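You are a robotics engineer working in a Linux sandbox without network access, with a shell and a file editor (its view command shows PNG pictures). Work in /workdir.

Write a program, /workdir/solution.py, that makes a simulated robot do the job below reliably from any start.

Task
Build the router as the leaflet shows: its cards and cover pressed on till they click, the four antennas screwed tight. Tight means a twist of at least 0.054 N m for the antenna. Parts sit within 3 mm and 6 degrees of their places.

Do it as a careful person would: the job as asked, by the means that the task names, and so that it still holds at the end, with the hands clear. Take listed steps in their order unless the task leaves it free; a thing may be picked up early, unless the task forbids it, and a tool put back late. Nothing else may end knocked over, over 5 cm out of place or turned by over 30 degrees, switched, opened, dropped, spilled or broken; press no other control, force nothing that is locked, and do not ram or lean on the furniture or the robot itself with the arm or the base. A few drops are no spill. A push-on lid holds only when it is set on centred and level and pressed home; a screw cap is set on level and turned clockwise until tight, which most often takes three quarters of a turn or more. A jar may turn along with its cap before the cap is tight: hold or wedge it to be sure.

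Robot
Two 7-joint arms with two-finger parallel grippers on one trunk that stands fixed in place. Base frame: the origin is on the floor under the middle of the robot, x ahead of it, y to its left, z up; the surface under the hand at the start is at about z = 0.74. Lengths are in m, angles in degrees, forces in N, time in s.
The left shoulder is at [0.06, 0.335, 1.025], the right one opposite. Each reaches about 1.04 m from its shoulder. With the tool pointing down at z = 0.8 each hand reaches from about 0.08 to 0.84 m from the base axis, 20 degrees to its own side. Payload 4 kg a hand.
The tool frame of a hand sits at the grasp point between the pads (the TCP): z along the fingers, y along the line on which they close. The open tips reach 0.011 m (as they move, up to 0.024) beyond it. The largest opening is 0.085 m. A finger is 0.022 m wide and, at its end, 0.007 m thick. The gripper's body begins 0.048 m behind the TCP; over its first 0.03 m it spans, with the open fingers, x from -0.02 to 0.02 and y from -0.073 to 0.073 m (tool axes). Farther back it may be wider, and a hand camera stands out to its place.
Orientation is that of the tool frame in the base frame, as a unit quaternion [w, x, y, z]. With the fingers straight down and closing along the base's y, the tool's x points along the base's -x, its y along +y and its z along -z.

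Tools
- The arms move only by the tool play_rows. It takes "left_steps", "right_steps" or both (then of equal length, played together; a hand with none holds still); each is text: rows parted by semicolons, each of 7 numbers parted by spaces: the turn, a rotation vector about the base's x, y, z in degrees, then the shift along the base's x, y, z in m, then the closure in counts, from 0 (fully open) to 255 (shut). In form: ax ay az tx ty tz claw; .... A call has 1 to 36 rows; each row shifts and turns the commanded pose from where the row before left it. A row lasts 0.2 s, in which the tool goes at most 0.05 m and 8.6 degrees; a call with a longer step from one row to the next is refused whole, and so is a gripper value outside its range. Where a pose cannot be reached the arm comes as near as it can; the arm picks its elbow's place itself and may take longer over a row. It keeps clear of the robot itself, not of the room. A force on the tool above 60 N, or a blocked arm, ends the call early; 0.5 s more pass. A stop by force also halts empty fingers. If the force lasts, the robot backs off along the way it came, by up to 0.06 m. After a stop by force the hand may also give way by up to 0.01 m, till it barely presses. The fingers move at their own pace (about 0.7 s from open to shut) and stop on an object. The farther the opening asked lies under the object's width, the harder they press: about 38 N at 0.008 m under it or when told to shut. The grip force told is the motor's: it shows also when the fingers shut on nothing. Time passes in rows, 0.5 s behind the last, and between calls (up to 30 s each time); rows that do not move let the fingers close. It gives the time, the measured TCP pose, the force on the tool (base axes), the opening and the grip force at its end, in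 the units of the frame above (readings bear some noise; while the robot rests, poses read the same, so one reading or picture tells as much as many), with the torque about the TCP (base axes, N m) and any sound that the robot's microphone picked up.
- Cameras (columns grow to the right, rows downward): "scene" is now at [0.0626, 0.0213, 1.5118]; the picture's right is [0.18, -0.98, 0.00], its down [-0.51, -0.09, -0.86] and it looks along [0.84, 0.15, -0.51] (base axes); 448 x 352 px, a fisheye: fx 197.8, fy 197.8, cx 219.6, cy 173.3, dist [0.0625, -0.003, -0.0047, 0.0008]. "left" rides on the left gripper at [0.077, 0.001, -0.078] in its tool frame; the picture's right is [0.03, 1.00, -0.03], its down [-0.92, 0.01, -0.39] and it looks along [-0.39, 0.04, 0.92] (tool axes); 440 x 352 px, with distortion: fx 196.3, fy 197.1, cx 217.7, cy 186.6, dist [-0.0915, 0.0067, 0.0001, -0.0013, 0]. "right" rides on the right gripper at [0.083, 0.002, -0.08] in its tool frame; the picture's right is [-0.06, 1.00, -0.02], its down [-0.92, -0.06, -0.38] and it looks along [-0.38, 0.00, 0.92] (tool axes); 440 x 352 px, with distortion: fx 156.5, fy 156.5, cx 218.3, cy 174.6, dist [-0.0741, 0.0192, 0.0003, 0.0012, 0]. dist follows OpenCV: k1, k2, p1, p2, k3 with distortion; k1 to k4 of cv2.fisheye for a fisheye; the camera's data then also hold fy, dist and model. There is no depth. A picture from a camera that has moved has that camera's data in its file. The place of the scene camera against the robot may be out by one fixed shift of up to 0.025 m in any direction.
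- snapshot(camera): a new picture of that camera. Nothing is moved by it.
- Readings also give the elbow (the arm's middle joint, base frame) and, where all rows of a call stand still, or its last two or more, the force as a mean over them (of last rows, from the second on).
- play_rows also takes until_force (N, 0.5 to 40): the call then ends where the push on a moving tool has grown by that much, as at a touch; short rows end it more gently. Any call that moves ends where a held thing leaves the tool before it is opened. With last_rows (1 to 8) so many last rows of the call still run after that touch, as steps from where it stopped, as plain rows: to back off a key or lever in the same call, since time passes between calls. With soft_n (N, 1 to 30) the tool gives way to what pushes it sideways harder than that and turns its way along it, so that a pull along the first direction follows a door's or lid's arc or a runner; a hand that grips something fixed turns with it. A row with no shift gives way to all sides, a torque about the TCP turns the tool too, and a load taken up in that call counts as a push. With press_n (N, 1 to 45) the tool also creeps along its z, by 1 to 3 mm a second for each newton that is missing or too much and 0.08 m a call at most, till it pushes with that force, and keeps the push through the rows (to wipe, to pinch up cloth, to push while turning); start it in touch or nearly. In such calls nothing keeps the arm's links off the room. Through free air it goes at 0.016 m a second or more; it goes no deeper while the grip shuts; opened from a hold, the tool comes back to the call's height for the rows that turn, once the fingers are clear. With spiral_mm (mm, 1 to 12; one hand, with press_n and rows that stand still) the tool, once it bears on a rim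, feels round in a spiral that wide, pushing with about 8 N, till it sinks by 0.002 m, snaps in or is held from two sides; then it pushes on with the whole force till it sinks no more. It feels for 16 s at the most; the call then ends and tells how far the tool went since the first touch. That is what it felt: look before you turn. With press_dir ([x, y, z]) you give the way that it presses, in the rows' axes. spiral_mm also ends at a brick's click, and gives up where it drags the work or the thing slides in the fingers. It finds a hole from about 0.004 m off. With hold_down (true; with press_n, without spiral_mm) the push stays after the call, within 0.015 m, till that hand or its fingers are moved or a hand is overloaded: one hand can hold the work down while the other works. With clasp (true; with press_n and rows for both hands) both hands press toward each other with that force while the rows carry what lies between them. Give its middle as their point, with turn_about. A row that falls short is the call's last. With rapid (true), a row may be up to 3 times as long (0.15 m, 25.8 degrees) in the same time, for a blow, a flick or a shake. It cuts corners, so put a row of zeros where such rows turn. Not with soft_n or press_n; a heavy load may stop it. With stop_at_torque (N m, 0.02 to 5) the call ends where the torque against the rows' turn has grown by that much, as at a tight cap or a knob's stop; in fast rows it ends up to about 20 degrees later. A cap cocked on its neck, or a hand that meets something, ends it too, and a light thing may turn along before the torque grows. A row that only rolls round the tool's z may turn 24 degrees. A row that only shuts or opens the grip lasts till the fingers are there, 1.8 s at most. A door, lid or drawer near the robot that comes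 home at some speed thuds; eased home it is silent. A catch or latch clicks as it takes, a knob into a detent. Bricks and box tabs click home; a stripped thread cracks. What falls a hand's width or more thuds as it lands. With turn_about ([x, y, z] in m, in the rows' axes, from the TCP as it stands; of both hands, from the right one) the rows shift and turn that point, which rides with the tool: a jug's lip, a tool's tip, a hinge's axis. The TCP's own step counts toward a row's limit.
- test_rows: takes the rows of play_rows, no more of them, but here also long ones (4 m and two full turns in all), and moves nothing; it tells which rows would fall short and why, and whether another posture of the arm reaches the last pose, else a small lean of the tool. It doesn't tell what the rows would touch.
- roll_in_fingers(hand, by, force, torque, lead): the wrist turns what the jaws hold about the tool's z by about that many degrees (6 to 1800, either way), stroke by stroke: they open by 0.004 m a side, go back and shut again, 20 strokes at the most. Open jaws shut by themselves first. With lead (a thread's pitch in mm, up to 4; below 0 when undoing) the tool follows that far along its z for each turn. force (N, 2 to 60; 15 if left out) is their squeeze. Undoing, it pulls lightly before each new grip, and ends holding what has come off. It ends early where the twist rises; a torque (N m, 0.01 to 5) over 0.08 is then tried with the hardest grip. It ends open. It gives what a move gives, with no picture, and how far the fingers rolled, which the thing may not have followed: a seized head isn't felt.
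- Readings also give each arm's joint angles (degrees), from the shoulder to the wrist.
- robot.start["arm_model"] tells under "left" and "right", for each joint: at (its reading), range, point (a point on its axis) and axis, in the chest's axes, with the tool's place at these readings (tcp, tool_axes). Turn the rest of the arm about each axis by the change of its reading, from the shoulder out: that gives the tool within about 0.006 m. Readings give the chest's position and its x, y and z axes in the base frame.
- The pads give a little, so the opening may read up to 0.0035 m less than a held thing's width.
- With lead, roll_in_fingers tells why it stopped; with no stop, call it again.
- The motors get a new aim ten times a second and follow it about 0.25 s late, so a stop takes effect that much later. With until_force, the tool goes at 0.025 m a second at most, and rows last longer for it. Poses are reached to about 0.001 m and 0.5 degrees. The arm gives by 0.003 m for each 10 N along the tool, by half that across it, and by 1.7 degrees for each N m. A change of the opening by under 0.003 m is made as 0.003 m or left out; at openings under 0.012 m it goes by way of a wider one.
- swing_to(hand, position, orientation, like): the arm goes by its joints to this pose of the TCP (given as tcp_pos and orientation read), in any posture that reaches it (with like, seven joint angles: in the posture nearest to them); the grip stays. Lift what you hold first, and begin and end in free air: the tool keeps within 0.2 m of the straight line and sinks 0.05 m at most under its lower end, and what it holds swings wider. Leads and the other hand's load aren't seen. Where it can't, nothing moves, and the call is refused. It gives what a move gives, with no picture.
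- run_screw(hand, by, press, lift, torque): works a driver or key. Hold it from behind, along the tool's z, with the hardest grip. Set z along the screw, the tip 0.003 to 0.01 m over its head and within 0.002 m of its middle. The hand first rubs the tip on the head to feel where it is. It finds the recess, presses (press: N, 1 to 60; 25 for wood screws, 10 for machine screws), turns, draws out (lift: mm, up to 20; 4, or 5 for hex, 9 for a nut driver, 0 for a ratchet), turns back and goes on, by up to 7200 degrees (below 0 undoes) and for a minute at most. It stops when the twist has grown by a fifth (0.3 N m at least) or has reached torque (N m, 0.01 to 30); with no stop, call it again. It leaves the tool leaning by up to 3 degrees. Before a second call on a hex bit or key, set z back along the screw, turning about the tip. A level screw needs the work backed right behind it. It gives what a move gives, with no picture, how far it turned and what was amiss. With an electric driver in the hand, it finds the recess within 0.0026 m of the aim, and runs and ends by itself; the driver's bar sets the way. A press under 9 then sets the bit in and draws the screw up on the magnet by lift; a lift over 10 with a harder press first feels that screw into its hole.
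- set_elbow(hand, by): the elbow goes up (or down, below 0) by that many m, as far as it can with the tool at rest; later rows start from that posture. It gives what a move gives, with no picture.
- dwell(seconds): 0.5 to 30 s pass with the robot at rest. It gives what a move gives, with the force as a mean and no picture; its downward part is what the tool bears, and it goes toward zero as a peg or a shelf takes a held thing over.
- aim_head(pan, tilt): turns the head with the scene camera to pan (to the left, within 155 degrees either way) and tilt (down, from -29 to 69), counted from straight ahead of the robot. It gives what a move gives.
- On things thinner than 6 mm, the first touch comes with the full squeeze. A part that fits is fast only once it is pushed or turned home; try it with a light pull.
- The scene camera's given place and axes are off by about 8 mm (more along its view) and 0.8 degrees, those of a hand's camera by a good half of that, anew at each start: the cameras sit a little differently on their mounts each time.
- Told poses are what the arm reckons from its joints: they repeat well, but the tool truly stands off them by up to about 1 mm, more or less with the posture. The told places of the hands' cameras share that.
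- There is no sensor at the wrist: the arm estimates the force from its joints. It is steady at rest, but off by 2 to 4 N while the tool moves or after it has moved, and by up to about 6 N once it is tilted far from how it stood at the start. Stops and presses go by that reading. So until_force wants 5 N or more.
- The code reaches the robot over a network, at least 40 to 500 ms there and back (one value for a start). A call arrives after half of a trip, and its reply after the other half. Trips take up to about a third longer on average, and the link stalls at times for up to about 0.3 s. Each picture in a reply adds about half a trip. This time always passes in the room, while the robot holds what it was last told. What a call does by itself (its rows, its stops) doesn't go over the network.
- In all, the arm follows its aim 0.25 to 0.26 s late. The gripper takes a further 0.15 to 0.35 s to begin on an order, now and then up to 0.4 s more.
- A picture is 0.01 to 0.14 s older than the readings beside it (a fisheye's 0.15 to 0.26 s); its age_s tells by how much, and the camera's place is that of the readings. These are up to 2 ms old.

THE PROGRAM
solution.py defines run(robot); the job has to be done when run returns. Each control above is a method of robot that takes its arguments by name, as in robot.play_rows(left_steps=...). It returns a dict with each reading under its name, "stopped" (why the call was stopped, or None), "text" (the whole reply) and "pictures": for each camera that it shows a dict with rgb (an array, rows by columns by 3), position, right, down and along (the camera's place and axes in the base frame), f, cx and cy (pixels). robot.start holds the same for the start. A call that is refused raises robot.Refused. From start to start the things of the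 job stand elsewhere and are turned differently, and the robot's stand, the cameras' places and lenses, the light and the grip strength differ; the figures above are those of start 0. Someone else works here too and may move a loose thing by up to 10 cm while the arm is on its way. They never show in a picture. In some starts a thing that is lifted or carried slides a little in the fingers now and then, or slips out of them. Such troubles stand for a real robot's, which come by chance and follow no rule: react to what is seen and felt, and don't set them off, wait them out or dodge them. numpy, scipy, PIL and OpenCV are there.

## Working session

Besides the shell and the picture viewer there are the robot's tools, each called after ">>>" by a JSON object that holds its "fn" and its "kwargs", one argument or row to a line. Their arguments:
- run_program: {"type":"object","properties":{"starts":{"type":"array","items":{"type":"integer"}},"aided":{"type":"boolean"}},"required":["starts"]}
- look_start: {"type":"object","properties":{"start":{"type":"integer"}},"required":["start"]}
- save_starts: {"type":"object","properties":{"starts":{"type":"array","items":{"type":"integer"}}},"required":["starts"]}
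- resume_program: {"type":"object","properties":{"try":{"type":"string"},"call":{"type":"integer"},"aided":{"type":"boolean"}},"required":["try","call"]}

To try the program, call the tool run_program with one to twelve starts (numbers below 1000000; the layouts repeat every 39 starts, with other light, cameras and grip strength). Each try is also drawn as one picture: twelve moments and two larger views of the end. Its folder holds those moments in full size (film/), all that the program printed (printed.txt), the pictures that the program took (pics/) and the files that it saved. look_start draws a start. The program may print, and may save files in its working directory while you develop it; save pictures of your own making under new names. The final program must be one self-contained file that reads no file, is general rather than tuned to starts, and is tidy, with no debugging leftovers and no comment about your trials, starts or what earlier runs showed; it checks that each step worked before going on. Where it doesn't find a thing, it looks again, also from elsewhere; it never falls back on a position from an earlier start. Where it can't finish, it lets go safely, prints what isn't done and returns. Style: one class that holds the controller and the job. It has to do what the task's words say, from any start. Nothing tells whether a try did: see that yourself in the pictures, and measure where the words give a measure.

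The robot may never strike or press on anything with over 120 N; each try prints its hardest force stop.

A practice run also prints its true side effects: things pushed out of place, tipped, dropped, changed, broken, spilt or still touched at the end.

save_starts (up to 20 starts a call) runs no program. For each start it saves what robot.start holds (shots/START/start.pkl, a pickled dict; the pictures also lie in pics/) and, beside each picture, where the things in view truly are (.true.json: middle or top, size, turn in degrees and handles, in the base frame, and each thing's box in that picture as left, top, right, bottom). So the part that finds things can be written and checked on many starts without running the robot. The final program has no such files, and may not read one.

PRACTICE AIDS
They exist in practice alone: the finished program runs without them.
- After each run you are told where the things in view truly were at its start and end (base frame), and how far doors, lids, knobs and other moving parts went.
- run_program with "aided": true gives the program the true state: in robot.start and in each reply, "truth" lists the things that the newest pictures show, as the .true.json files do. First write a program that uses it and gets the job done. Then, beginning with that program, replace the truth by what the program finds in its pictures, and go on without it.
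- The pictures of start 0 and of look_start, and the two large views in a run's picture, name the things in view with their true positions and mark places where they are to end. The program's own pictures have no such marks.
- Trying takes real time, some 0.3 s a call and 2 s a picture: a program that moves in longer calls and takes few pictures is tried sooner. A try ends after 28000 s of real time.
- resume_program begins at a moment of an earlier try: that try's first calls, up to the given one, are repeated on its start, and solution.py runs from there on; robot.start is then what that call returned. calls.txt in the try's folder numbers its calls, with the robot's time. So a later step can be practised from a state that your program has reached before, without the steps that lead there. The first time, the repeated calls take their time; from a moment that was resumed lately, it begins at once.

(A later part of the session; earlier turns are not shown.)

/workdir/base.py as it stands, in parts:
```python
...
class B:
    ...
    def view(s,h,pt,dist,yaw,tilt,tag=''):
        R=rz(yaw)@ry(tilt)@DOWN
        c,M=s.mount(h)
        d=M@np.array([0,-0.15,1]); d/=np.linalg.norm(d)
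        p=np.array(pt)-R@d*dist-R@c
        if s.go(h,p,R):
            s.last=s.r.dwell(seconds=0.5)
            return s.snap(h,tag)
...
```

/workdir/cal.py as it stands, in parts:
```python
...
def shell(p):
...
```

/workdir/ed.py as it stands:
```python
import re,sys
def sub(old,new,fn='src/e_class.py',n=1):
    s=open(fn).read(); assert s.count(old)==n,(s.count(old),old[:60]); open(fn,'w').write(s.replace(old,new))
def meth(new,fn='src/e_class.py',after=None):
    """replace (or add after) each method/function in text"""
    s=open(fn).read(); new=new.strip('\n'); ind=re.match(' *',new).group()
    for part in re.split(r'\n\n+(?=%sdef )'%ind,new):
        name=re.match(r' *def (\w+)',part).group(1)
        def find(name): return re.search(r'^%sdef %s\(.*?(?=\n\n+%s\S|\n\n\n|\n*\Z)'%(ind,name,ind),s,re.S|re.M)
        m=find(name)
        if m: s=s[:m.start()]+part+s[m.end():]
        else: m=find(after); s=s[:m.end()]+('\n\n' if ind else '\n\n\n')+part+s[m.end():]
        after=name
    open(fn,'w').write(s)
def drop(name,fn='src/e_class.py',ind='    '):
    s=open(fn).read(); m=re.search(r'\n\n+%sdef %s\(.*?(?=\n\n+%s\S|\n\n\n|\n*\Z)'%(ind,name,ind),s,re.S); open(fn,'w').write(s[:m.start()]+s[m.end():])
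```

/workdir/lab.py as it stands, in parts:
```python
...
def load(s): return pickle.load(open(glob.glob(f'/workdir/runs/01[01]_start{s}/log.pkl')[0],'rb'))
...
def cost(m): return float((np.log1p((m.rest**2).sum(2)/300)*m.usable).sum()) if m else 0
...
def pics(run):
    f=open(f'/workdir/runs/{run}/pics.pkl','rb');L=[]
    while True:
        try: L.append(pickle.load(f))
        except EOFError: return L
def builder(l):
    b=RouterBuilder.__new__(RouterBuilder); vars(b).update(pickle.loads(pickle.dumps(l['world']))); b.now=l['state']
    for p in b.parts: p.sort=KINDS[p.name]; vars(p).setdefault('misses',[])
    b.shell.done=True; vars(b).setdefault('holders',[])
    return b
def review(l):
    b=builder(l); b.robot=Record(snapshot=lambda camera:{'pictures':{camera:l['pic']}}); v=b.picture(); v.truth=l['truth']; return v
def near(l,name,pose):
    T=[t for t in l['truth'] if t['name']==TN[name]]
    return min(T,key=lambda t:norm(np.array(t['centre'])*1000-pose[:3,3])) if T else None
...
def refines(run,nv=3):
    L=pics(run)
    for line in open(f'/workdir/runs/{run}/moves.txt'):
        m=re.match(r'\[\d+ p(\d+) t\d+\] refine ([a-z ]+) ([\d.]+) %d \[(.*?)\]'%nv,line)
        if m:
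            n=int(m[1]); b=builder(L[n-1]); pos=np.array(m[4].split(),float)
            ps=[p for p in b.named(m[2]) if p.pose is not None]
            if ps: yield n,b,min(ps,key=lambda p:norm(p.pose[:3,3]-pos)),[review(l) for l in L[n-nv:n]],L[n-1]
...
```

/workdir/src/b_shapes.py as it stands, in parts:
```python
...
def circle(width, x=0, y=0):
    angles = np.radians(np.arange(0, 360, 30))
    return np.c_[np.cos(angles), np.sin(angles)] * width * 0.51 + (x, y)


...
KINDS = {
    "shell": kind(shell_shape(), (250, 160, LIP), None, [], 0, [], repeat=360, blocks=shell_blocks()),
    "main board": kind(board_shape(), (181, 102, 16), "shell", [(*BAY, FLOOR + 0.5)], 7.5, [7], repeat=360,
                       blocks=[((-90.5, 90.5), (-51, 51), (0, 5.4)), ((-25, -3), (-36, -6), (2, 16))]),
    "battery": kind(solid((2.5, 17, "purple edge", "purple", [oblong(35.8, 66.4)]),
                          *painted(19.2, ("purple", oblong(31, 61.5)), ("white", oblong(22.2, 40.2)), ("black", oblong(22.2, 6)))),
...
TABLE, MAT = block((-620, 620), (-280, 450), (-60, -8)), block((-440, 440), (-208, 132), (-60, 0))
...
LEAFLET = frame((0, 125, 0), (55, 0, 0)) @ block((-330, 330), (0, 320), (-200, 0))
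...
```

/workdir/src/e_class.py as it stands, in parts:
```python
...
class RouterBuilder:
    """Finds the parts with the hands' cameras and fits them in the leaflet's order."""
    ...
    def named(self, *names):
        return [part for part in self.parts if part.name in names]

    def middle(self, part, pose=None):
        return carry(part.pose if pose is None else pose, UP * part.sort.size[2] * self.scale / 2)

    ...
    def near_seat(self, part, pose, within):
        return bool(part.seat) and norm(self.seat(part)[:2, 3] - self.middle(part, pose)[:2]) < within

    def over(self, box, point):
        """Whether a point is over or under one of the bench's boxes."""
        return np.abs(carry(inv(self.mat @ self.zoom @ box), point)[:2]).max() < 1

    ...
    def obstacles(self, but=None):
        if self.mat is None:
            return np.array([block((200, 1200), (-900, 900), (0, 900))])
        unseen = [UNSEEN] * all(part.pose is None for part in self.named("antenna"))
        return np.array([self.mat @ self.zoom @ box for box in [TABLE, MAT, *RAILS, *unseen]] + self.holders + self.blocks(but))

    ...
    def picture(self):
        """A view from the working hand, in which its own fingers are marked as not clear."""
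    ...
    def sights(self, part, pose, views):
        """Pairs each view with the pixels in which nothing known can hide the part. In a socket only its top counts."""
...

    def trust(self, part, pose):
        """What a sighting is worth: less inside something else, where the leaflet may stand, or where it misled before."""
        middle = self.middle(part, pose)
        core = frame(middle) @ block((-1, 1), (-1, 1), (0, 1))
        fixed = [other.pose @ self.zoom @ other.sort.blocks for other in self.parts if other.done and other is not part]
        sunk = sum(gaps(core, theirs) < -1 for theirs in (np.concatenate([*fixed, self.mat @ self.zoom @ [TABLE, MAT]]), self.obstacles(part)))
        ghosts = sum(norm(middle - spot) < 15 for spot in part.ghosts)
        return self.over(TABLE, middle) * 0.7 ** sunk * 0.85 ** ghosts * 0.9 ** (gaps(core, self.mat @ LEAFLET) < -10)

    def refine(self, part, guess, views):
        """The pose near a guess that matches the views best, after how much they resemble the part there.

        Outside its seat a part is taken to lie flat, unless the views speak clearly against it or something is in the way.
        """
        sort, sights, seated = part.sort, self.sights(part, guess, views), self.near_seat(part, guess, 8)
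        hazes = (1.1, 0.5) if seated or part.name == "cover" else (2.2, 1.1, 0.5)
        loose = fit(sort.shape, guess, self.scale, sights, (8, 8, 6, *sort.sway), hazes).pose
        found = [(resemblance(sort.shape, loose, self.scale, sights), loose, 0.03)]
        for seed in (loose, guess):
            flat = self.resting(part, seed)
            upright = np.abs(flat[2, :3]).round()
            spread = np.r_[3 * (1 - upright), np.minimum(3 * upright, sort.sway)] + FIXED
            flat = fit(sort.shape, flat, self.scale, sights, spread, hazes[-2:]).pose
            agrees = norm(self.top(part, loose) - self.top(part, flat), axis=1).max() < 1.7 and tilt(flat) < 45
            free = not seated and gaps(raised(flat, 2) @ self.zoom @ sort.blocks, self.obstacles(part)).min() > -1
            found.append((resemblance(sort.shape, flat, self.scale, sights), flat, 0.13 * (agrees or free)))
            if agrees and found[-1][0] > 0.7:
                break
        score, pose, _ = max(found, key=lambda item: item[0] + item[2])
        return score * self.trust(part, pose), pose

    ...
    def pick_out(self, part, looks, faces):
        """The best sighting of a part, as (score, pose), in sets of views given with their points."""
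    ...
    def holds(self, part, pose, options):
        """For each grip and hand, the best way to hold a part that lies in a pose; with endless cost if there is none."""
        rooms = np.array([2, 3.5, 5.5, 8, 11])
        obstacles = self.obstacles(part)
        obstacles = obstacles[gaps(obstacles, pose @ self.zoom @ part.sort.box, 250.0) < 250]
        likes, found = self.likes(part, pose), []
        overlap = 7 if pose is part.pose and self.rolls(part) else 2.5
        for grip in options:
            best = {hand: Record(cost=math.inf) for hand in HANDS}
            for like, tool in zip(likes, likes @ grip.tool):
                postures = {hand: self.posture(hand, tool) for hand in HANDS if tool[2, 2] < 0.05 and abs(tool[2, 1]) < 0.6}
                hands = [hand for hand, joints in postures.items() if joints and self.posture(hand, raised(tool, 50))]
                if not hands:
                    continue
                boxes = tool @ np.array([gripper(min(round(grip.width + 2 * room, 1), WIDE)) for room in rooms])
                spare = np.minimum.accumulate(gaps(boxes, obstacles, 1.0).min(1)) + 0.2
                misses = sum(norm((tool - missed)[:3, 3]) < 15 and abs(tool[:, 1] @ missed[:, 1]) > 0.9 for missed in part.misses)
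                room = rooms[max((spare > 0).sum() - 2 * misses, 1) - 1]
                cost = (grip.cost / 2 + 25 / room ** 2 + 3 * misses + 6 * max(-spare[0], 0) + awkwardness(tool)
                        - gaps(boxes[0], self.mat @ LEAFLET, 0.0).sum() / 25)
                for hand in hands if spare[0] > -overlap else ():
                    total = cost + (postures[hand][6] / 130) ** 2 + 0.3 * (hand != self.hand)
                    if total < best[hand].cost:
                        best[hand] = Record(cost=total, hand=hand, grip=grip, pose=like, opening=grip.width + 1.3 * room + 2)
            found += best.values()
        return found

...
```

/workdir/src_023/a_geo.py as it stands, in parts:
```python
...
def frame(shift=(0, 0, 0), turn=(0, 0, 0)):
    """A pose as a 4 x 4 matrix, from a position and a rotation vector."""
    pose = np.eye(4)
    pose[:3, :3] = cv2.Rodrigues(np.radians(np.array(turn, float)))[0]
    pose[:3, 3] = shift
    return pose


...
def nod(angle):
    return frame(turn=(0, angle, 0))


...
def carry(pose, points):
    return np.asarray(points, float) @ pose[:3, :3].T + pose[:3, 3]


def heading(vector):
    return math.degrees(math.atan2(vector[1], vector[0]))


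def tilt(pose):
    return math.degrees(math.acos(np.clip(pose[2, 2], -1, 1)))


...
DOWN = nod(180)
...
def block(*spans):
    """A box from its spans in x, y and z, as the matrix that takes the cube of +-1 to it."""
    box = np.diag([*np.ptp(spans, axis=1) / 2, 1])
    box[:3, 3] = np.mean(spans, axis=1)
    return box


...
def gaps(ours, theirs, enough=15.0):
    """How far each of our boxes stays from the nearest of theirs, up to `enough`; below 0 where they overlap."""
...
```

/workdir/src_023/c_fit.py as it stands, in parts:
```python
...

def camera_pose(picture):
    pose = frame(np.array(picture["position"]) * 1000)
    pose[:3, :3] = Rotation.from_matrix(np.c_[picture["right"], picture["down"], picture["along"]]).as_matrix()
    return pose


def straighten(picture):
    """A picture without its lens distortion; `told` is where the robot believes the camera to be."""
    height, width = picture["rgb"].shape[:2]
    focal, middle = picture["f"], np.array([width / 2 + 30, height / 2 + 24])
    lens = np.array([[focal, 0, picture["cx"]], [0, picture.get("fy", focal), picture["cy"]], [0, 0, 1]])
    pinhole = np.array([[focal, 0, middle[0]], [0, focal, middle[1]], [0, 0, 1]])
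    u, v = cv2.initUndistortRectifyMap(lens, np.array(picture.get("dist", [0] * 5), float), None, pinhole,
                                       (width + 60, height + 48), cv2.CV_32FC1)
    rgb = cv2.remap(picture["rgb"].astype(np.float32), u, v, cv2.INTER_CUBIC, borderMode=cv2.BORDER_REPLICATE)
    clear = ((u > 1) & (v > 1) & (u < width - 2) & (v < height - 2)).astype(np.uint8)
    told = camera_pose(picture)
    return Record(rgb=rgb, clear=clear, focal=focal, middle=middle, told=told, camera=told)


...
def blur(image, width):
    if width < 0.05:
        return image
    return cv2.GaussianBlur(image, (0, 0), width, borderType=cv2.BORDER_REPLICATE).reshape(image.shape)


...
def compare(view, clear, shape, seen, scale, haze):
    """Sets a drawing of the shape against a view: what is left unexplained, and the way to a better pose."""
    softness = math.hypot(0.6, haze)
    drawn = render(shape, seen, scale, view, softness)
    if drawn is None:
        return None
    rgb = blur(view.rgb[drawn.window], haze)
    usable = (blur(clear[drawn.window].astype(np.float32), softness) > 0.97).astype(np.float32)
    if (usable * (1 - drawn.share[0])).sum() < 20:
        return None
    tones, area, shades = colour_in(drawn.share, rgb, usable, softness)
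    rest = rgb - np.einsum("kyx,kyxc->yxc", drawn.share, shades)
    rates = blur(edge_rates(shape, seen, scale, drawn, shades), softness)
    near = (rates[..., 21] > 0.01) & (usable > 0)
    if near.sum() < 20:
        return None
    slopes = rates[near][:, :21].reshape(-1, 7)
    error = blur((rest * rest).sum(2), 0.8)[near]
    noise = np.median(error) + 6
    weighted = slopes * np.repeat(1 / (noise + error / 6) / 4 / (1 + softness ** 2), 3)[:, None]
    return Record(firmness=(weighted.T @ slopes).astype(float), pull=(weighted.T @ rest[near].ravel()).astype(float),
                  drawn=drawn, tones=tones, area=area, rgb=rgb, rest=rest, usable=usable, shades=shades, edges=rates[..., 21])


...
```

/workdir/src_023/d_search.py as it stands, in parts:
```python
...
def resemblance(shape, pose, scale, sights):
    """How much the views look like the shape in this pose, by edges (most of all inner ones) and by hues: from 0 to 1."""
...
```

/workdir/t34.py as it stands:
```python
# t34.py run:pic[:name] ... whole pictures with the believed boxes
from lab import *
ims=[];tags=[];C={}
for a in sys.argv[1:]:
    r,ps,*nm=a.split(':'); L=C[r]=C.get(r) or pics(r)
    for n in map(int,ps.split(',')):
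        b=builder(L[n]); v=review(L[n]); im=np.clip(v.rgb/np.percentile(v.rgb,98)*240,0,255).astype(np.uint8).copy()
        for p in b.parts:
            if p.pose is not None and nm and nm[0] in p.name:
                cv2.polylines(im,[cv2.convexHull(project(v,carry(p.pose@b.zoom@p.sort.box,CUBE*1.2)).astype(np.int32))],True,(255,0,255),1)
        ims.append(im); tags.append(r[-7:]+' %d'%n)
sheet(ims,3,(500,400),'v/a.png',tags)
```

```bash
cd /workdir && cp -r src src_026 && python - <<'E'
from ed import *
sub("softness = math.hypot(0.6, haze)","softness = math.hypot(view.softness, haze)",'src/c_fit.py')
sub("told=told, camera=told)","told=told, camera=told, softness=0.6)",'src/c_fit.py')
E
cat > t49.py <<'E'
from lab import *
import json
out={}
for run in sorted(glob.glob('runs/02[36]_start*')):
    run=run[5:]; f=open(f'runs/{run}/pics.pkl','rb'); L=[pickle.load(f) for _ in range(20)]; b=builder(L[-1]); R=[]
    for h in ('right','left'):
        V=[]
        for l in [l for l in L if l['cam']==h][1:6]:
            l=dict(l,world=dict(L[-1]['world'],hand=h)); V.append(review(l))
        S=np.arange(0.3,1.5,0.1); C=[]
        for v in V:
            c=[]
            for v.softness in S:
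                m=compare(v,v.clear,b.shell.sort.shape,inv(v.camera)@b.shell.pose,b.scale,0.3); c.append(np.abs(m.rest[(m.edges>0.01)&(m.usable>0)]).sum() if 0 else cost(m))
            C.append(S[np.argmin(c)])
        R.append(np.round(C,1)); out[run+h]=float(np.median(C))
    print(run,*R)
json.dump(out,open('soft.json','w'))
E
python t49.py
```

```text
023_start40 [0.3 0.4 0.3 0.3 0.3] [0.4 0.3 0.3 0.3 0.3]
023_start41 [0.3 0.4 0.4 0.3 0.3] [0.3 0.3 0.3 0.3 0.3]
023_start42 [0.3 0.3 0.3 0.3 0.3] [0.3 0.3 0.3 0.3 0.3]
023_start43 [0.3 0.3 0.3 0.3 0.4] [0.4 0.6 0.3 0.3 0.3]
023_start45 [0.3 0.3 0.3 0.3 0.3] [0.3 0.3 0.3 0.3 0.3]
023_start47 [0.3 0.3 0.4 0.3 0.3] [0.3 0.3 0.3 0.3 0.3]
023_start52 [0.3 0.3 0.4 0.3 0.3] [0.4 0.3 0.3 0.3 0.3]
023_start53 [0.3 0.4 0.3 0.3 0.3] [0.3 0.3 0.3 0.3 0.3]
023_start55 [0.3 0.3 0.3 0.3 0.3] [0.3 0.3 0.3 0.3 0.3]
023_start57 [0.3 0.3 0.3 0.3 0.3] [0.4 0.3 0.3 0.3 0.3]
023_start58 [0.3 0.3 0.3 0.3 0.3] [0.3 0.6 0.3 0.3 0.3]
023_start78 [0.3 0.4 0.3 0.3 0.3] [0.3 0.3 0.3 0.3 0.3]
026_start118 [0.3 0.3 0.3 0.3 0.3] [0.3 0.3 0.3 0.3 0.3]
026_start119 [0.3 0.3 0.3 0.3 0.3] [0.3 0.3 0.3 0.3 0.3]
026_start120 [0.3 0.4 0.3 0.3 0.3] [0.3 0.3 0.3 0.4 0.3]
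026_start122 [0.3 0.3 0.3 0.3 0.4] [0.5 0.6 0.4 0.3 0.3]
026_start84 [0.3 0.3 0.3 0.3 0.3] [0.3 0.3 0.3 0.3 0.3]
026_start85 [0.6 0.3 0.3 0.3 0.3] [0.4 0.5 0.4 0.3 0.3]
026_start87 [0.3 0.3 0.4 0.3 0.3] [0.4 0.3 0.4 0.3 0.4]
026_start88 [0.3 0.3 0.3 0.3 0.3] [0.3 0.3 0.3 0.3 0.3]
026_start89 [0.6 0.3 0.3 0.3 0.3] [0.3 0.3 0.3 0.3 0.3]
026_start91 [0.3 0.3 0.3 0.3 0.3] [0.3 0.3 0.4 0.3 0.3]
026_start93 [0.3 0.3 0.3 0.3 0.3] [0.7 0.6 0.3 0.3 0.3]
026_start95 [0.3 0.3 0.3 0.3 0.3] [0.3 0.3 0.3 0.3 0.3]
```

```bash
cd /workdir && cat > t49.py <<'E'
from lab import *
def softness(rgb):
    grey=rgb.mean(2).astype(np.float32)
    sharp,soft=(np.hypot(*np.gradient(blur(grey,w))) for w in (0,1.5))
    edges=soft>np.percentile(soft,98)
    R=np.sqrt((sharp[edges]**2).sum()/(soft[edges]**2).sum())
    return 1.5/math.sqrt(R*R-1)
for s in (0,0.4,0.6,0.8,1,1.2):
    im=np.zeros((1400,1760),np.uint8)
    for k in range(3): cv2.circle(im,(300+550*k,700),250,200,-1)
    print(s,round(softness(np.dstack([blur(cv2.resize(im,(440,350),interpolation=cv2.INTER_AREA).astype(np.float32),s)]*3)),2),end='; ')
print()
for run in sorted(glob.glob('runs/026_start*')):
    run=run[5:]; f=open(f'runs/{run}/pics.pkl','rb'); L=[pickle.load(f) for _ in range(150)]
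    print(run,*[np.round(np.percentile([softness(l['pic']['rgb']) for l in L[::2] if l['cam']==h],(10,50,90)),2) for h in ('right','left')], round(L[0]['pic']['f']))
E
python t49.py
```

```text
0 0.91; 0.4 0.96; 0.6 1.11; 0.8 1.25; 1 1.39; 1.2 1.54; 
026_start118 [1.14 1.21 1.27] [0.97 1.02 1.05] 157
026_start119 [1.17 1.23 1.29] [0.91 0.96 0.99] 129
026_start120 [0.83 0.86 0.91] [0.9  0.96 1.04] 156
026_start122 [1.   1.04 1.1 ] [1.22 1.25 1.27] 154
026_start84 [0.8  0.85 0.9 ] [0.86 0.87 0.91] 145
026_start85 [1.38 1.43 1.5 ] [1.12 1.15 1.2 ] 136
026_start87 [0.98 1.06 1.12] [1.31 1.36 1.45] 144
026_start88 [1.07 1.15 1.23] [1.21 1.24 1.27] 168
026_start89 [1.38 1.44 1.53] [0.95 0.98 1.04] 159
026_start91 [1.01 1.06 1.11] [0.98 1.   1.05] 129
026_start93 [1.04 1.09 1.16] [1.22 1.28 1.33] 154
026_start95 [0.99 1.05 1.14] [0.92 0.95 0.99] 139
```

```bash
cd /workdir && python - <<'E'
from ed import *
meth('''
def softness_of(rgb):
    """By how many pixels a picture is blurred, judged by how much more blurring weakens its strongest edges."""
    sharp, soft = (np.hypot(*np.gradient(blur(rgb.mean(2), width))) for width in (0, 1.5))
    edges = soft >= np.percentile(soft, 98)
    loss = (sharp[edges] ** 2).sum() / ((soft[edges] ** 2).sum() + 1) - 1
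    return math.sqrt(max(1.5 ** 2 / max(loss, 0.9) - 0.83, 0.36))
''','src/c_fit.py',after='camera_pose')
sub("    return Record(rgb=rgb, clear=clear, focal=focal, middle=middle, told=told, camera=told, softness=0.6)","""    return Record(rgb=rgb, clear=clear, focal=focal, middle=middle, told=told, camera=told,
                  softness=softness_of(picture["rgb"]))""",'src/c_fit.py')
E
cat > t50.py <<'E'
# effect of the softness on scores and errors
from lab import *
import collections
D=collections.defaultdict(list)
for run in sys.argv[1:]:
    seen=set()
    for n,b,p,V,l in refines(run):
        t=near(l,p.name,p.pose)
        if n in seen or t is None or t.get('tilt',0)>3 or norm(b.middle(p)-np.array(t['centre'])*1000)>8 or p.name in('cover','main board'): continue
        seen.add(n); R=[]; soft=[v.softness for v in V]
        if np.mean(soft)<0.7: continue
        for S in ([0.6]*3,soft):
            for v,s in zip(V,S): v.softness=s
            sc,P=b.refine(p,p.pose,V); e=b.middle(p,P)-np.array(t['centre'])*1000
            R+=[sc,norm(e[:2]),e[2],abs(math.remainder(heading(P[:,0])-t['yaw'],90))*(p.name!='antenna')]
        D[(p.name.split()[-1] if 'card' in p.name else p.name,'seat' if b.near_seat(p,P,8) else 'mat' if b.over(MAT,P[:3,3]) else 'table')].append(R)
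for k,v in sorted(D.items()): print('%-28s'%' '.join(k),len(v),np.mean(v,0),np.min(v,0)[[0,4]])
E
(python t50.py 026_start85 026_start118 026_start119 > /tmp/a.txt &  python t50.py 026_start89 026_start87 026_start88 > /tmp/b.txt; wait); cat /tmp/a.txt; echo; cat /tmp/b.txt
```

```text
antenna mat                  9 [ 0.77  4.7  -1.41  0.    0.77  4.24 -1.59  0.  ] [0.58 0.59]
antenna seat                 2 [ 0.77  2.53 -0.48  0.    0.78  2.52 -0.48  0.  ] [0.77 0.78]
battery mat                  3 [ 0.87  1.   -1.08  0.52  0.87  0.98 -1.08  0.51] [0.85 0.86]
battery seat                 5 [ 0.89  1.01 -0.24  0.46  0.9   1.02 -0.21  0.45] [0.86 0.87]
card mat                     6 [ 0.9   0.64 -0.92  0.47  0.93  0.62 -0.92  0.52] [0.83 0.87]
card seat                    6 [ 0.91  1.23 -0.18  0.54  0.93  1.26 -0.35  0.51] [0.88 0.91]
copper heat sink mat         3 [ 0.8   1.19 -0.91  0.48  0.88  1.15 -0.91  0.46] [0.71 0.84]
copper heat sink seat        2 [0.67 0.96 0.68 0.93 0.81 0.96 1.04 0.81] [0.55 0.8 ]
fan mat                      3 [ 0.81  0.91 -1.16  0.94  0.82  0.93 -1.16  0.9 ] [0.74 0.74]
fan seat                     3 [ 0.77  1.05 -0.47  1.06  0.78  1.11 -0.37  1.05] [0.74 0.75]
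light guide mat              2 [ 0.84  0.97 -0.61  0.05  0.85  0.98 -0.61  0.1 ] [0.84 0.84]
light guide seat             3 [ 0.77  1.26 -0.76  0.32  0.8   1.18 -0.76  0.48] [0.68 0.73]
light guide table            1 [ 0.84  1.21 -1.41  0.04  0.85  1.19 -1.41  0.07] [0.84 0.85]
small heat sink mat          11 [ 0.54  0.56 -1.01  1.02  0.63  0.57 -1.01  1.26] [0.28 0.28]
small heat sink seat         15 [ 0.62  2.05 -0.92  0.71  0.68  1.13 -0.17  0.41] [0.2  0.39]
small heat sink table        4 [ 0.4   0.63 -0.5   0.4   0.6   0.88 -0.5   2.2 ] [0.3  0.45]

antenna mat                  8 [0.78 0.49 0.21 0.   0.79 0.52 0.21 0.  ] [0.74 0.74]
antenna seat                 8 [ 0.79  0.9  -0.97  0.    0.8   0.98 -0.97  0.  ] [0.7 0.7]
battery mat                  1 [ 0.9   0.43 -0.92  0.28  0.9   0.43 -0.92  0.3 ] [0.9 0.9]
battery seat                 2 [ 0.89  1.06 -0.27  0.1   0.92  1.17  0.56  0.11] [0.86 0.91]
card mat                     3 [ 0.87  0.77 -0.82  0.23  0.89  0.8  -0.82  0.2 ] [0.8  0.81]
card seat                    3 [ 0.89  0.76 -0.42  0.2   0.92  0.81 -0.48  0.27] [0.87 0.91]
copper heat sink mat         2 [ 0.78  0.9  -0.6   0.34  0.85  0.93 -0.6   0.24] [0.64 0.79]
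copper heat sink seat        1 [ 0.6   0.95 -1.02  0.16  0.82  1.08  0.16  0.43] [0.6  0.82]
fan mat                      4 [ 0.8   0.74 -1.32  0.52  0.8   0.75 -1.32  0.49] [0.76 0.75]
fan seat                     1 [ 0.78  0.91 -0.88  0.12  0.79  0.97 -0.88  0.06] [0.78 0.79]
light guide mat              2 [ 0.82  0.74 -0.65  0.14  0.86  0.7  -0.65  0.12] [0.78 0.84]
light guide seat             1 [ 0.71  0.85 -1.53  0.15  0.78  0.8  -1.53  0.24] [0.71 0.78]
small heat sink mat          1 [ 0.81  0.77 -0.82  0.19  0.8   0.75 -0.82  0.17] [0.81 0.8 ]
small heat sink seat         2 [ 0.53  1.16 -0.44  0.08  0.68  1.33  1.1   0.6 ] [0.52 0.67]
small heat sink table        9 [ 0.38  2.47 -0.87  1.03  0.45  4.61 -0.87  1.77] [0.2  0.15]
```

```bash
cd /workdir && cat > t51.py <<'E'
# dataset of sink sightings: true and false, as (label, views, pose, builder)
from lab import *
D=[]
def collect(run,evts):
    L=pics(run)
    for n,nv,faces in evts:
        b=builder(L[n-1]); p=[p for p in b.named('small heat sink') if not p.done]; p=([q for q in p if q.seat] or [q for q in p if q.pose is None])[0]; p.ghosts=[]
        V=[review(l) for l in L[n-nv:n]]
        c=V[0].camera; pt=c[:3,3]+c[:3,2]*0; 
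        A=sum(np.eye(3)-np.outer(d,d) for d in [(v.camera@inv(b.arms[l['cam']].bracket)@inv(nod(13)@DOWN))[:3,2] for v,l in zip(V,L[n-nv:n])])
        B=sum((np.eye(3)-np.outer(d,d))@v.camera[:3,3] for v,d in [(v,(v.camera@inv(b.arms[l['cam']].bracket)@inv(nod(13)@DOWN))[:3,2]) for v,l in zip(V,L[n-nv:n])])
        pt=np.linalg.solve(A,B)
        T=[np.array(t['centre'])*1000 for l in L[n-nv:n] for t in l['truth'] if t['name']=='small heat sink']
        D.append((run,n,b,p,V,pt,T,faces))
import re
for run in ('026_start85','026_start89'):
    ev={}
    for l in open(f'runs/{run}/moves.txt'):
        m=re.search(r'p(\d+) .*refine small heat sink ([\d.]+) ([23]) \[',l)
        if m and int(m[1])>30: ev[int(m[1])]=max(ev.get(int(m[1]),(0,)),(float(m[2]),int(m[3])))
    E=[(n,v[1],4) for n,v in ev.items() if v[0]>0.36 and (n<156 if '85' in run else n<135 or 258<n<273 or n in(371,380,383))]
    print(run,[e[0] for e in E]); collect(run,E)
pickle.dump(D,open('sinks.pkl','wb'))
E
python t51.py; cat > t52.py <<'E'
from lab import *
from multiprocessing import Pool
D=pickle.load(open('sinks.pkl','rb'))
_e=RouterBuilder.examine
def one(i):
    run,n,b,p,V,pt,T,faces=D[i]; R=[]
    for q in b.parts: q.sort=KINDS[q.name]
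    def ex(b,*a): r=_e(b,*a); R.append(r); return r
    RouterBuilder.examine=ex
    b.pick_out(p,[(pt,V)],faces)
    tr=[(s,tilt(P)) for s,P in R if T and min(norm(t-b.middle(p,P)) for t in T)<6]; fa=[(s,tilt(P),*carry(inv(b.mat),b.middle(p,P))) for s,P in R if not T or min(norm(t-b.middle(p,P)) for t in T)>20]
    return '%s p%d/%d T %s F %s'%(run[-2:],n,len(V),'%.2f/%d'%max(tr) if tr else '-','%.2f/%d (%d %d %d)'%max(fa) if fa else '-')
with Pool(2) as P: R=P.map(one,range(len(D)))
for i in range(0,len(R),3): print(''.join('%-52s'%r for r in R[i:i+3]))
E
time python t52.py
```

```text
026_start85 [32, 69, 74, 76, 83, 85, 91, 93, 103, 110, 112, 116, 124, 129, 131, 133, 135, 143, 146, 148, 151, 155]
026_start89 [34, 71, 73, 90, 92, 94, 121, 129, 133, 259, 262, 264, 270, 272, 371, 380, 383]
85 p32/2 T - F 0.60/23 (128 203 21)                 85 p69/2 T - F 0.50/0 (128 197 0)                   85 p74/2 T - F 0.50/0 (128 197 0)                   
85 p76/2 T - F 0.57/150 (129 203 22)                85 p83/2 T - F 0.62/24 (128 207 26)                 85 p85/2 T - F 0.00/180 (105 66 7)                  
85 p91/2 T - F 0.21/0 (-198 220 0)                  85 p93/2 T - F 0.29/90 (28 -181 10)                 85 p103/2 T - F 0.00/180 (-30 -13 7)                
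85 p110/2 T - F 0.00/180 (-1 -28 7)                 85 p112/2 T - F 0.35/0 (-260 -254 0)                85 p116/2 T - F 0.38/150 (-480 -257 2)              
85 p124/2 T - F 0.49/155 (128 204 22)               85 p129/2 T - F 0.50/47 (87 231 5)                  85 p131/2 T - F 0.60/23 (128 206 27)                
85 p133/2 T - F 0.37/81 (-57 238 16)                85 p135/2 T 0.50/0 F 0.00/180 (392 41 6)            85 p143/3 T 0.68/0 F 0.34/167 (105 66 8)            
85 p146/3 T 0.76/0 F 0.22/179 (403 109 7)           85 p148/2 T 0.74/0 F 0.00/180 (393 39 6)            85 p151/3 T 0.78/0 F 0.24/179 (402 109 7)           
85 p155/3 T 0.76/0 F 0.25/0 (398 110 7)             89 p34/2 T - F 0.51/148 (275 170 13)                89 p71/2 T - F 0.49/89 (273 167 2)                  
89 p73/2 T - F 0.44/159 (276 170 17)                89 p90/2 T 0.71/0 F 0.24/0 (401 -186 7)             89 p92/2 T - F 0.28/89 (19 -191 10)                 
89 p94/2 T 0.53/0 F 0.29/0 (410 -186 7)             89 p121/2 T - F 0.41/157 (273 169 13)               89 p129/2 T 0.72/0 F 0.26/0 (402 -186 7)            
89 p133/2 T 0.49/0 F 0.29/0 (410 -186 7)            89 p259/3 T - F 0.54/144 (280 290 14)               89 p262/3 T 0.70/0 F 0.22/0 (408 99 7)              
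89 p264/2 T 0.65/0 F 0.00/180 (378 149 7)           89 p270/2 T 0.48/0 F 0.26/0 (411 -185 7)            89 p272/2 T 0.69/0 F 0.25/89 (412 -185 10)          
89 p371/3 T - F 0.62/135 (283 337 15)               89 p380/3 T - F 0.59/143 (284 334 16)               89 p383/3 T - F 0.43/89 (211 374 2)                 
real	1m14.023s
user	2m23.279s
sys	0m0.317s
```

```bash
cd /workdir && python - <<'E'
from lab import *
L=pics('026_start85'); last={}
for n,l in enumerate(L):
    for nm in ('main board','cooling fan','copper heat sink'):
        for t in l['truth']:
            if t['name']==nm:
                c=np.array(t['centre'])*1000
                if nm in last and norm(c-last[nm])>8: print(n,nm,last[nm],'->',c,t['yaw'],t.get('tilt'))
                last[nm]=c
E
awk '/p233 /,/p297 /' runs/026_start85/moves.txt | grep -v "refine\|pick_out\|line_up\|feel\|swing\|check_base\|play_" | cut -c1-170 | head -40
```

```text
36 main board [ 486. -330.  753.] -> [608. -30. 775.] -88.0 1
37 main board [608. -30. 775.] -> [607. -29. 756.] -88.0 0
198 copper heat sink [ 680. -293.  747.] -> [580.  28. 775.] -87.0 0
199 copper heat sink [580.  28. 775.] -> [580.  28. 758.] -88.0 0
226 cooling fan [ 611. -339.  745.] -> [584. -96. 771.] -88.0 0
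227 cooling fan [584. -96. 771.] -> [585. -94. 756.] -88.0 0
264 main board [607. -29. 756.] -> [543. -50. 775.] -64.0 11
264 cooling fan [583. -94. 756.] -> [ 546. -115.  777.] -62.0 11
264 copper heat sink [579.  27. 758.] -> [495.  -9. 769.] -64.0 11
301 main board [541. -52. 774.] -> [533. -74. 769.] -65.0 19
301 cooling fan [ 540. -119.  774.] -> [ 508. -141.  753.] -68.0 51
301 copper heat sink [491. -13. 769.] -> [487. -33. 759.] -65.0 19
302 main board [533. -74. 769.] -> [532. -84. 765.] -67.0 15
302 cooling fan [ 508. -141.  753.] -> [ 481. -152.  745.] -68.0 180
302 copper heat sink [487. -33. 759.] -> [487. -41. 756.] -67.0 15
309 main board [528. -91. 764.] -> [520. -90. 762.] -80.0 15
309 cooling fan [ 481. -152.  745.] -> [ 470. -155.  745.] -69.0 180
338 main board [ 515. -131.  759.] -> [ 507. -139.  758.] -88.0 14
338 copper heat sink [488. -75. 755.] -> [480. -83. 754.] -88.0 14
[705 p233 t1628] === install small heat sink wall 2391
[721 p241 t1667] sits small heat sink False [ -63.63 -110.28    2.56] 180.0 -43.6
[721 p241 t1667] plan small heat sink right cost 16.8 w 21 open 37 lean -45 -> right cost 8.9 w 21 open 37 lean 45  False
[723 p242 t1684] take small heat sink False 36.9 [64. 56. -1. 86. 50. 65. 41.]
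[729 p245 t1694] sits small heat sink False [ -63.44 -110.11    2.56] 180.0 -44.0
[729 p245 t1694] plan small heat sink right cost 16.8 w 21 open 37 lean -45 -> right cost 8.9 w 21 open 37 lean 45  False
[732 p246 t1713] take small heat sink False 37.2 [65. 56.  0. 86. 49. 64. 42.]
[738 p249 t1723] sits small heat sink False [ -63.47 -109.86    2.56] 180.0 -44.2
[738 p249 t1723] plan small heat sink right cost 16.8 w 21 open 37 lean -45 -> right cost 8.9 w 21 open 37 lean 45  False
[740 p250 t1740] take small heat sink False 37.2 [64. 56. -1. 86. 50. 64. 41.]
[759 p259 t1793] sits small heat sink False [-37.44   1.68  15.66] 167.6 -89.9
[759 p259 t1793] plan small heat sink right cost 23.4 w 21 open 25 lean -33 -> right cost 9.9 w 21 open 37 lean 45  False
[766 p260 t1821] straddle 0.4 err [-43.2  77.6   0.9] yaw 0.9 tilt 167.3/0
[769 p260 t1825] take small heat sink False 24.8 [44. 71. -7. 38. 34. 93. 39.]
[775 p263 t1834] sits small heat sink False [-36.82   0.47  14.63] 170.5 89.5
[775 p263 t1834] plan small heat sink left cost 22.2 w 21 open 25 lean -32 -> left cost 24.6 w 21 open 25 lean 60  False
[784 p264 t1869] straddle 0.1 err [-42.7  77.8   0.6] yaw 1.0 tilt 169.4/0
[786 p264 t1872] take small heat sink True 20.8 [ 36.  52. -25.  90.  74.  55.  76.]
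[799 p270 t1911] sits small heat sink False [ 25.59 -53.56  17.76] 164.9 -66.2
[799 p270 t1911] plan small heat sink right cost 11.5 w 21 open 37 lean -36 -> right cost 9.2 w 21 open 37 lean 45  False
[802 p271 t1935] take small heat sink False 36.9 [  9.  48.   6.  93. -50.  56. -30.]
[814 p277 t1968] sits small heat sink False [-11.66 -64.67  28.89] 168.7 -66.9
[814 p277 t1968] plan small heat sink left cost 11.3 w 21 open 37 lean -35 -> left cost 9.1 w 21 open 37 lean 45  False
[819 p278 t1994] take small heat sink False 37.6 [ 18.  68. -19.  43. -12.  88. -50.]
[831 p284 t2027] sits small heat sink False [ 26.01 -56.04  16.56] 164.8 -66.7
[831 p284 t2027] plan small heat sink left cost 10.4 w 21 open 37 lean -34 -> left cost 8.8 w 21 open 37 lean 45  False
[833 p285 t2049] take small heat sink False 36.9 [ 18.  70. -26.  43.  -6.  83. -50.]
[840 p288 t2060] sits small heat sink False [ 26.02 -56.18  16.43] 165.7 -66.8
[840 p288 t2060] plan small heat sink right cost 12.6 w 21 open 37 lean -38 -> right cost 9.2 w 21 open 37 lean 45  False
[845 p289 t2088] take small heat sink False 36.9 [  0.  49.  -7.  94. -44.  51. -32.]
[857 p295 t2118] sits small heat sink False [-11.67 -64.74  28.79] 169.5 -66.7
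[857 p295 t2118] plan small heat sink left cost 12.3 w 21 open 37 lean -37 -> left cost 9.1 w 21 open 37 lean 45  False
[862 p296 t2140] take small heat sink False 36.9 [ 20.  68. -10.  44. -22.  89. -44.]
[862 p296 t2140] FAILED Traceback (most recent call last):
  File "solution.py", line 1454, in _install
    try: _inst(b,part)
         ~~~~~^^^^^^^^
  File "solution.py", line 1346, in install
    raise RuntimeError(f"the {part.name} won't go into its place")
RuntimeError: the small heat sink won't go into its place
```

```bash
cd /workdir && python - <<'E'
from ed import *
meth('''
    def trust(self, part, pose):
        """What a sighting is worth.

        It is less inside something else, where the leaflet may stand, where it misled before, or tipped over for no reason.
        """
        middle = self.middle(part, pose)
        core = frame(middle) @ block((-1, 1), (-1, 1), (0, 1))
        fixed = [other.pose @ self.zoom @ other.sort.blocks for other in self.parts if other.done and other is not part]
        doubts = [(0.0, not self.over(TABLE, middle)),
                  (0.4, gaps(core, np.concatenate([*fixed, self.mat @ self.zoom @ [TABLE, MAT]])) < -1),
                  (0.7, gaps(core, self.obstacles(part)) < -1),
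                  (0.9, gaps(core, self.mat @ LEAFLET) < -10),
                  (0.85, sum(norm(middle - spot) < 15 for spot in part.ghosts)),
                  (0.88, tilt(pose) > 60 and (not part.tries or self.near_seat(part, pose, 5)))]
        return math.prod(factor ** int(count) for factor, count in doubts)
''')
sub("""        found = [(resemblance(sort.shape, loose, self.scale, sights), loose, 0.03)]
""","""        obstacles = self.obstacles(part)
        propped = (gaps(obstacles, loose @ self.zoom @ sort.box, 4.0) < 4).sum() > 1
        found = [(resemblance(sort.shape, loose, self.scale, sights) * (1 if seated or propped else 0.7), loose, 0.03)]
""")
sub("sort.blocks, self.obstacles(part)).min() > -1","sort.blocks, obstacles).min() > -1")
sub("Outside its seat a part is taken to lie flat, unless the views speak clearly against it or something is in the way.","Outside its seat a part is taken to lie flat, unless the views speak clearly against it and it has something to lean on.")
E
grep -n "^def gaps" -A22 src/a_geo.py; time python t52.py; awk '/p241 /,/p243 /' runs/026_start85/moves.txt | grep refine | tail -3 | cut -c1-150; awk '/p15[26] /' runs/026_start85/moves.txt | cut -c1-150; python t34.py 026_start85:241,151,155:small 026_start119:49,53:yellow 026_start87:42:blue
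```

```text
112:def gaps(ours, theirs, enough=15.0):
113-    """How far each of our boxes stays from the nearest of theirs, up to `enough`; below 0 where they overlap."""
114-    nearest = np.full(ours.shape[:-2], float(enough))
115-    ours, theirs = ours.reshape(-1, 4, 4)[:, :3], theirs.reshape(-1, 4, 4)[:, :3]
116-    extents = np.abs(ours[:, None, :, :3]).sum(3) + np.abs(theirs[..., :3]).sum(2)
117-    one, other = np.nonzero((np.abs(ours[:, None, :, 3] - theirs[..., 3]) - extents).max(2) < enough)
118-    halves = np.concatenate([ours[one, :, :3], theirs[other, :, :3]], axis=2)
119-    edges = halves.swapaxes(1, 2)
120-    axes = np.concatenate([edges, np.cross(edges[:, :3, None], edges[:, None, 3:]).reshape(-1, 9, 3)], axis=1) + 1e-9
121-    axes /= norm(axes, axis=2, keepdims=True)
122-    apart = np.abs(axes @ (ours[one] - theirs[other])[..., 3:])[..., 0] - np.abs(axes @ halves).sum(2)
123-    np.minimum.at(nearest.reshape(-1), one, apart.max(1))
124-    return nearest
125-
126-
127-def beyond(box, points):
128-    """For each of a box's six faces, whether all the points lie outside it, or nearly."""
129-    half = norm(box[:3, :3], axis=0)
130-    local = carry(inv(box), points) * half
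131-    return np.r_[local.min(0), -local.max(0)] > np.tile(half, 2) - 4.5
132-
133-
134-def may_hide(box, other, eye):
85 p32/2 T - F 0.47/0 (127 190 0)                   85 p69/2 T - F 0.50/0 (128 197 0)                   85 p74/2 T - F 0.50/0 (128 197 0)                   
85 p76/2 T - F 0.49/0 (126 193 0)                   85 p83/2 T - F 0.46/0 (125 198 0)                   85 p85/2 T - F 0.27/83 (-59 240 13)                 
85 p91/2 T - F 0.21/0 (-198 220 0)                  85 p93/2 T - F 0.28/0 (235 -253 0)                  85 p103/2 T - F 0.34/179 (-280 -259 0)              
85 p110/2 T - F 0.30/90 (-141 -257 2)               85 p112/2 T - F 0.35/0 (-260 -254 0)                85 p116/2 T - F 0.34/0 (-411 -257 0)                
85 p124/2 T - F 0.48/0 (126 192 0)                  85 p129/2 T - F 0.46/0 (128 199 0)                  85 p131/2 T - F 0.49/0 (126 195 0)                  
85 p133/2 T - F 0.24/89 (-38 235 2)                 85 p135/2 T 0.50/0 F 0.00/180 (392 41 6)            85 p143/3 T 0.68/0 F 0.19/167 (105 66 8)            
85 p146/3 T 0.76/0 F 0.20/179 (403 109 7)           85 p148/2 T 0.74/0 F 0.00/180 (393 39 6)            85 p151/3 T 0.78/0 F 0.21/179 (402 109 7)           
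85 p155/3 T 0.76/0 F 0.25/0 (398 110 7)             89 p34/2 T - F 0.31/179 (272 172 0)                 89 p71/2 T - F 0.43/89 (273 167 2)                  
89 p73/2 T - F 0.29/179 (272 172 0)                 89 p90/2 T 0.71/0 F 0.24/0 (401 -186 7)             89 p92/2 T - F 0.25/89 (19 -191 10)                 
89 p94/2 T 0.53/0 F 0.29/0 (410 -186 7)             89 p121/2 T - F 0.35/89 (86 219 2)                  89 p129/2 T 0.72/0 F 0.26/0 (402 -186 7)            
89 p133/2 T 0.49/0 F 0.29/0 (410 -186 7)            89 p259/3 T - F 0.33/144 (280 290 14)               89 p262/3 T 0.70/0 F 0.22/0 (408 99 7)              
89 p264/2 T 0.65/0 F 0.00/180 (378 149 7)           89 p270/2 T 0.48/0 F 0.26/0 (411 -185 7)            89 p272/2 T 0.69/0 F 0.22/89 (412 -185 10)          
89 p371/3 T - F 0.42/0 (283 334 0)                  89 p380/3 T - F 0.43/0 (283 333 0)                  89 p383/3 T - F 0.42/0 (283 333 0)                  
[1501 p400 t3855] refine antenna 0.82 3 [636. 290. 738.] err [-0.5 -0.1 -0.2] yaw 1.0 tilt 0.0/0
[1503 p401 t3858] refine antenna 0.84 4 [636. 290. 738.] err [-0.6 -0.1 -0.2] yaw 1.0 tilt 0.0/0
[1526 p405 t3911] refine antenna 0.86 3 [674.  37. 757.] err [-0.8 -0.4 -0.7] yaw -1.8 tilt 0.0/0
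[400 p152 t872] refine small heat sink 0.39 4 [ 765. -373.  730.] err [ 0.7  0.2 -0.5] yaw -0.4 tilt 0.0/0
[400 p152 t872] take small heat sink False 36.9 [ -2.  66.  19.  43. -28.  70.  77.]
[408 p156 t892] refine small heat sink 0.32 4 [ 764. -373.  730.] err [ 0.4  0.2 -0.5] yaw -0.5 tilt 0.0/0
[408 p156 t892] take small heat sink False 37.2 [  0.  66.  25.  44. -34.  71.  79.]
real	1m18.522s
user	2m32.093s
sys	0m0.317s
```

View /workdir/v/a.png

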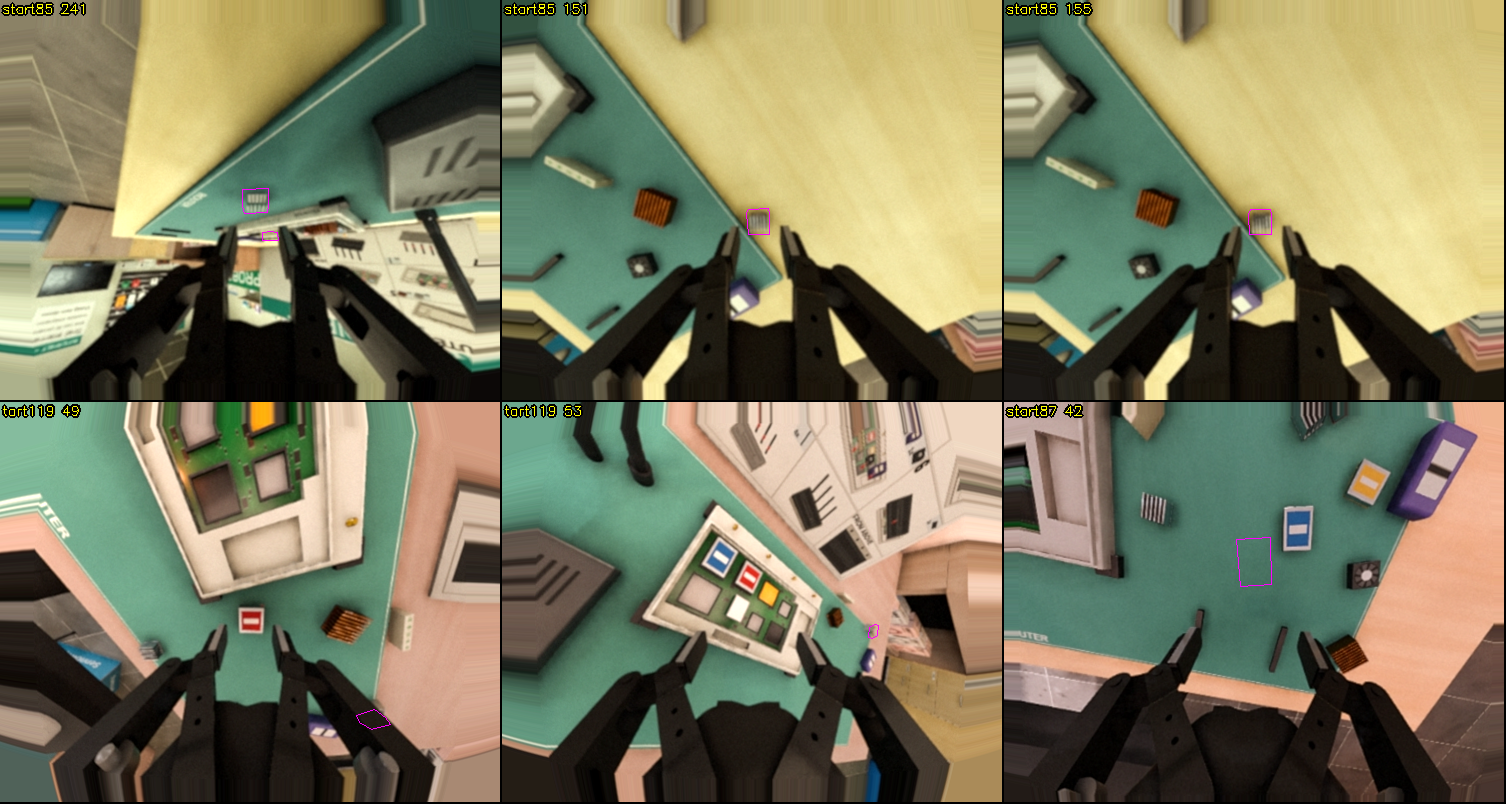

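```bash
cd /workdir && cat > t53.py <<'E'
# refused last looks, judged anew
from lab import *
for run in sys.argv[1:]:
    L=None; prev=''
    for line in open(f'runs/{run}/moves.txt'):
        m=re.match(r'\[\d+ p(\d+) t\d+\] take ([a-z ]+) False',line)
        if m and ' refine ' in prev:
            L=L or pics(run); n=int(m[1]); b=builder(L[n-1]); ps=[p for p in b.named(m[2]) if not p.done]; p=([q for q in ps if q.seat] or ps)[0]
            V=[review(l) for l in L[n-4:n]]; s,P=b.refine(p,p.pose,V); t=near(L[n-1],p.name,p.pose)
            print(run[-3:],n,p.name[:8],'all %.2f last %.2f moved %.1f'%(s,resemblance(p.sort.shape,P,b.scale,b.sights(p,P,V[-1:])),norm((P-p.pose)[:3,3])),'truly off %.0f'%(norm(np.array(t['centre'])*1000-b.middle(p)) if t else -1))
        elif m: print(run[-3:],m[1],m[2],prev[:100].strip())
        prev=line
E
python t53.py 026_start85 026_start119 026_start87 026_start89
```

```text
t85 152 small he all 0.62 last 0.68 moved 0.6 truly off 1
t85 156 small he all 0.50 last 0.49 moved 0.3 truly off 1
t85 169 small he all 0.67 last 0.31 moved 0.0 truly off 1
t85 203 copper h all 0.41 last 0.00 moved 0.8 truly off 4
t85 242 small he all 0.41 last 0.27 moved 0.3 truly off 1
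t85 246 small he all 0.33 last 0.24 moved 0.1 truly off 1
t85 250 small he all 0.28 last 0.24 moved 0.1 truly off 1
t85 260 small heat sink [766 p260 t1821] straddle 0.4 err [-43.2  77.6   0.9] yaw 0.9 tilt 167.3/0
t85 271 small he all 0.51 last 0.13 moved 0.2 truly off 56
t85 278 small he all 0.38 last 0.25 moved 1.9 truly off 74
t85 285 small he all 0.44 last 0.12 moved 0.0 truly off 58
t85 289 small he all 0.39 last 0.22 moved 0.1 truly off 58
t85 296 small he all 0.36 last 0.20 moved 0.4 truly off 74
119 58 yellow c all 0.76 last 0.74 moved 3.7 truly off 2
119 62 yellow c all 0.72 last 0.85 moved 3.7 truly off 2
t87 42 blue car all 0.72 last 0.00 moved 0.0 truly off 55
t89 196 small he all 0.24 last 0.10 moved 4.5 truly off 352
t89 200 small heat sink [525 p200 t1180] straddle 3.8
t89 209 small he all 0.18 last 0.08 moved 0.9 truly off -1
t89 228 small he all 0.24 last 0.02 moved 0.3 truly off 437
t89 231 small heat sink [598 p231 t1335]     play_ r {}  {'right hand out of reach, approached as far as the arm can': 'row
t89 252 small heat sink [646 p252 t1436] straddle 0.7
t89 256 small heat sink [663 p256 t1470] straddle 1.5
t89 308 small he all 0.66 last 0.35 moved 0.0 truly off 1
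t89 336 battery [875 p336 t1894]     play_ r {} stopped in row 1 (right hand): the held thing left the tool; the com
t89 365 small he all 0.21 last 0.00 moved 2.0 truly off 386
t89 391 small heat sink [1027 p391 t2162]     play_ r {}  {'right hand out of reach, approached as far as the arm can': 'row
```

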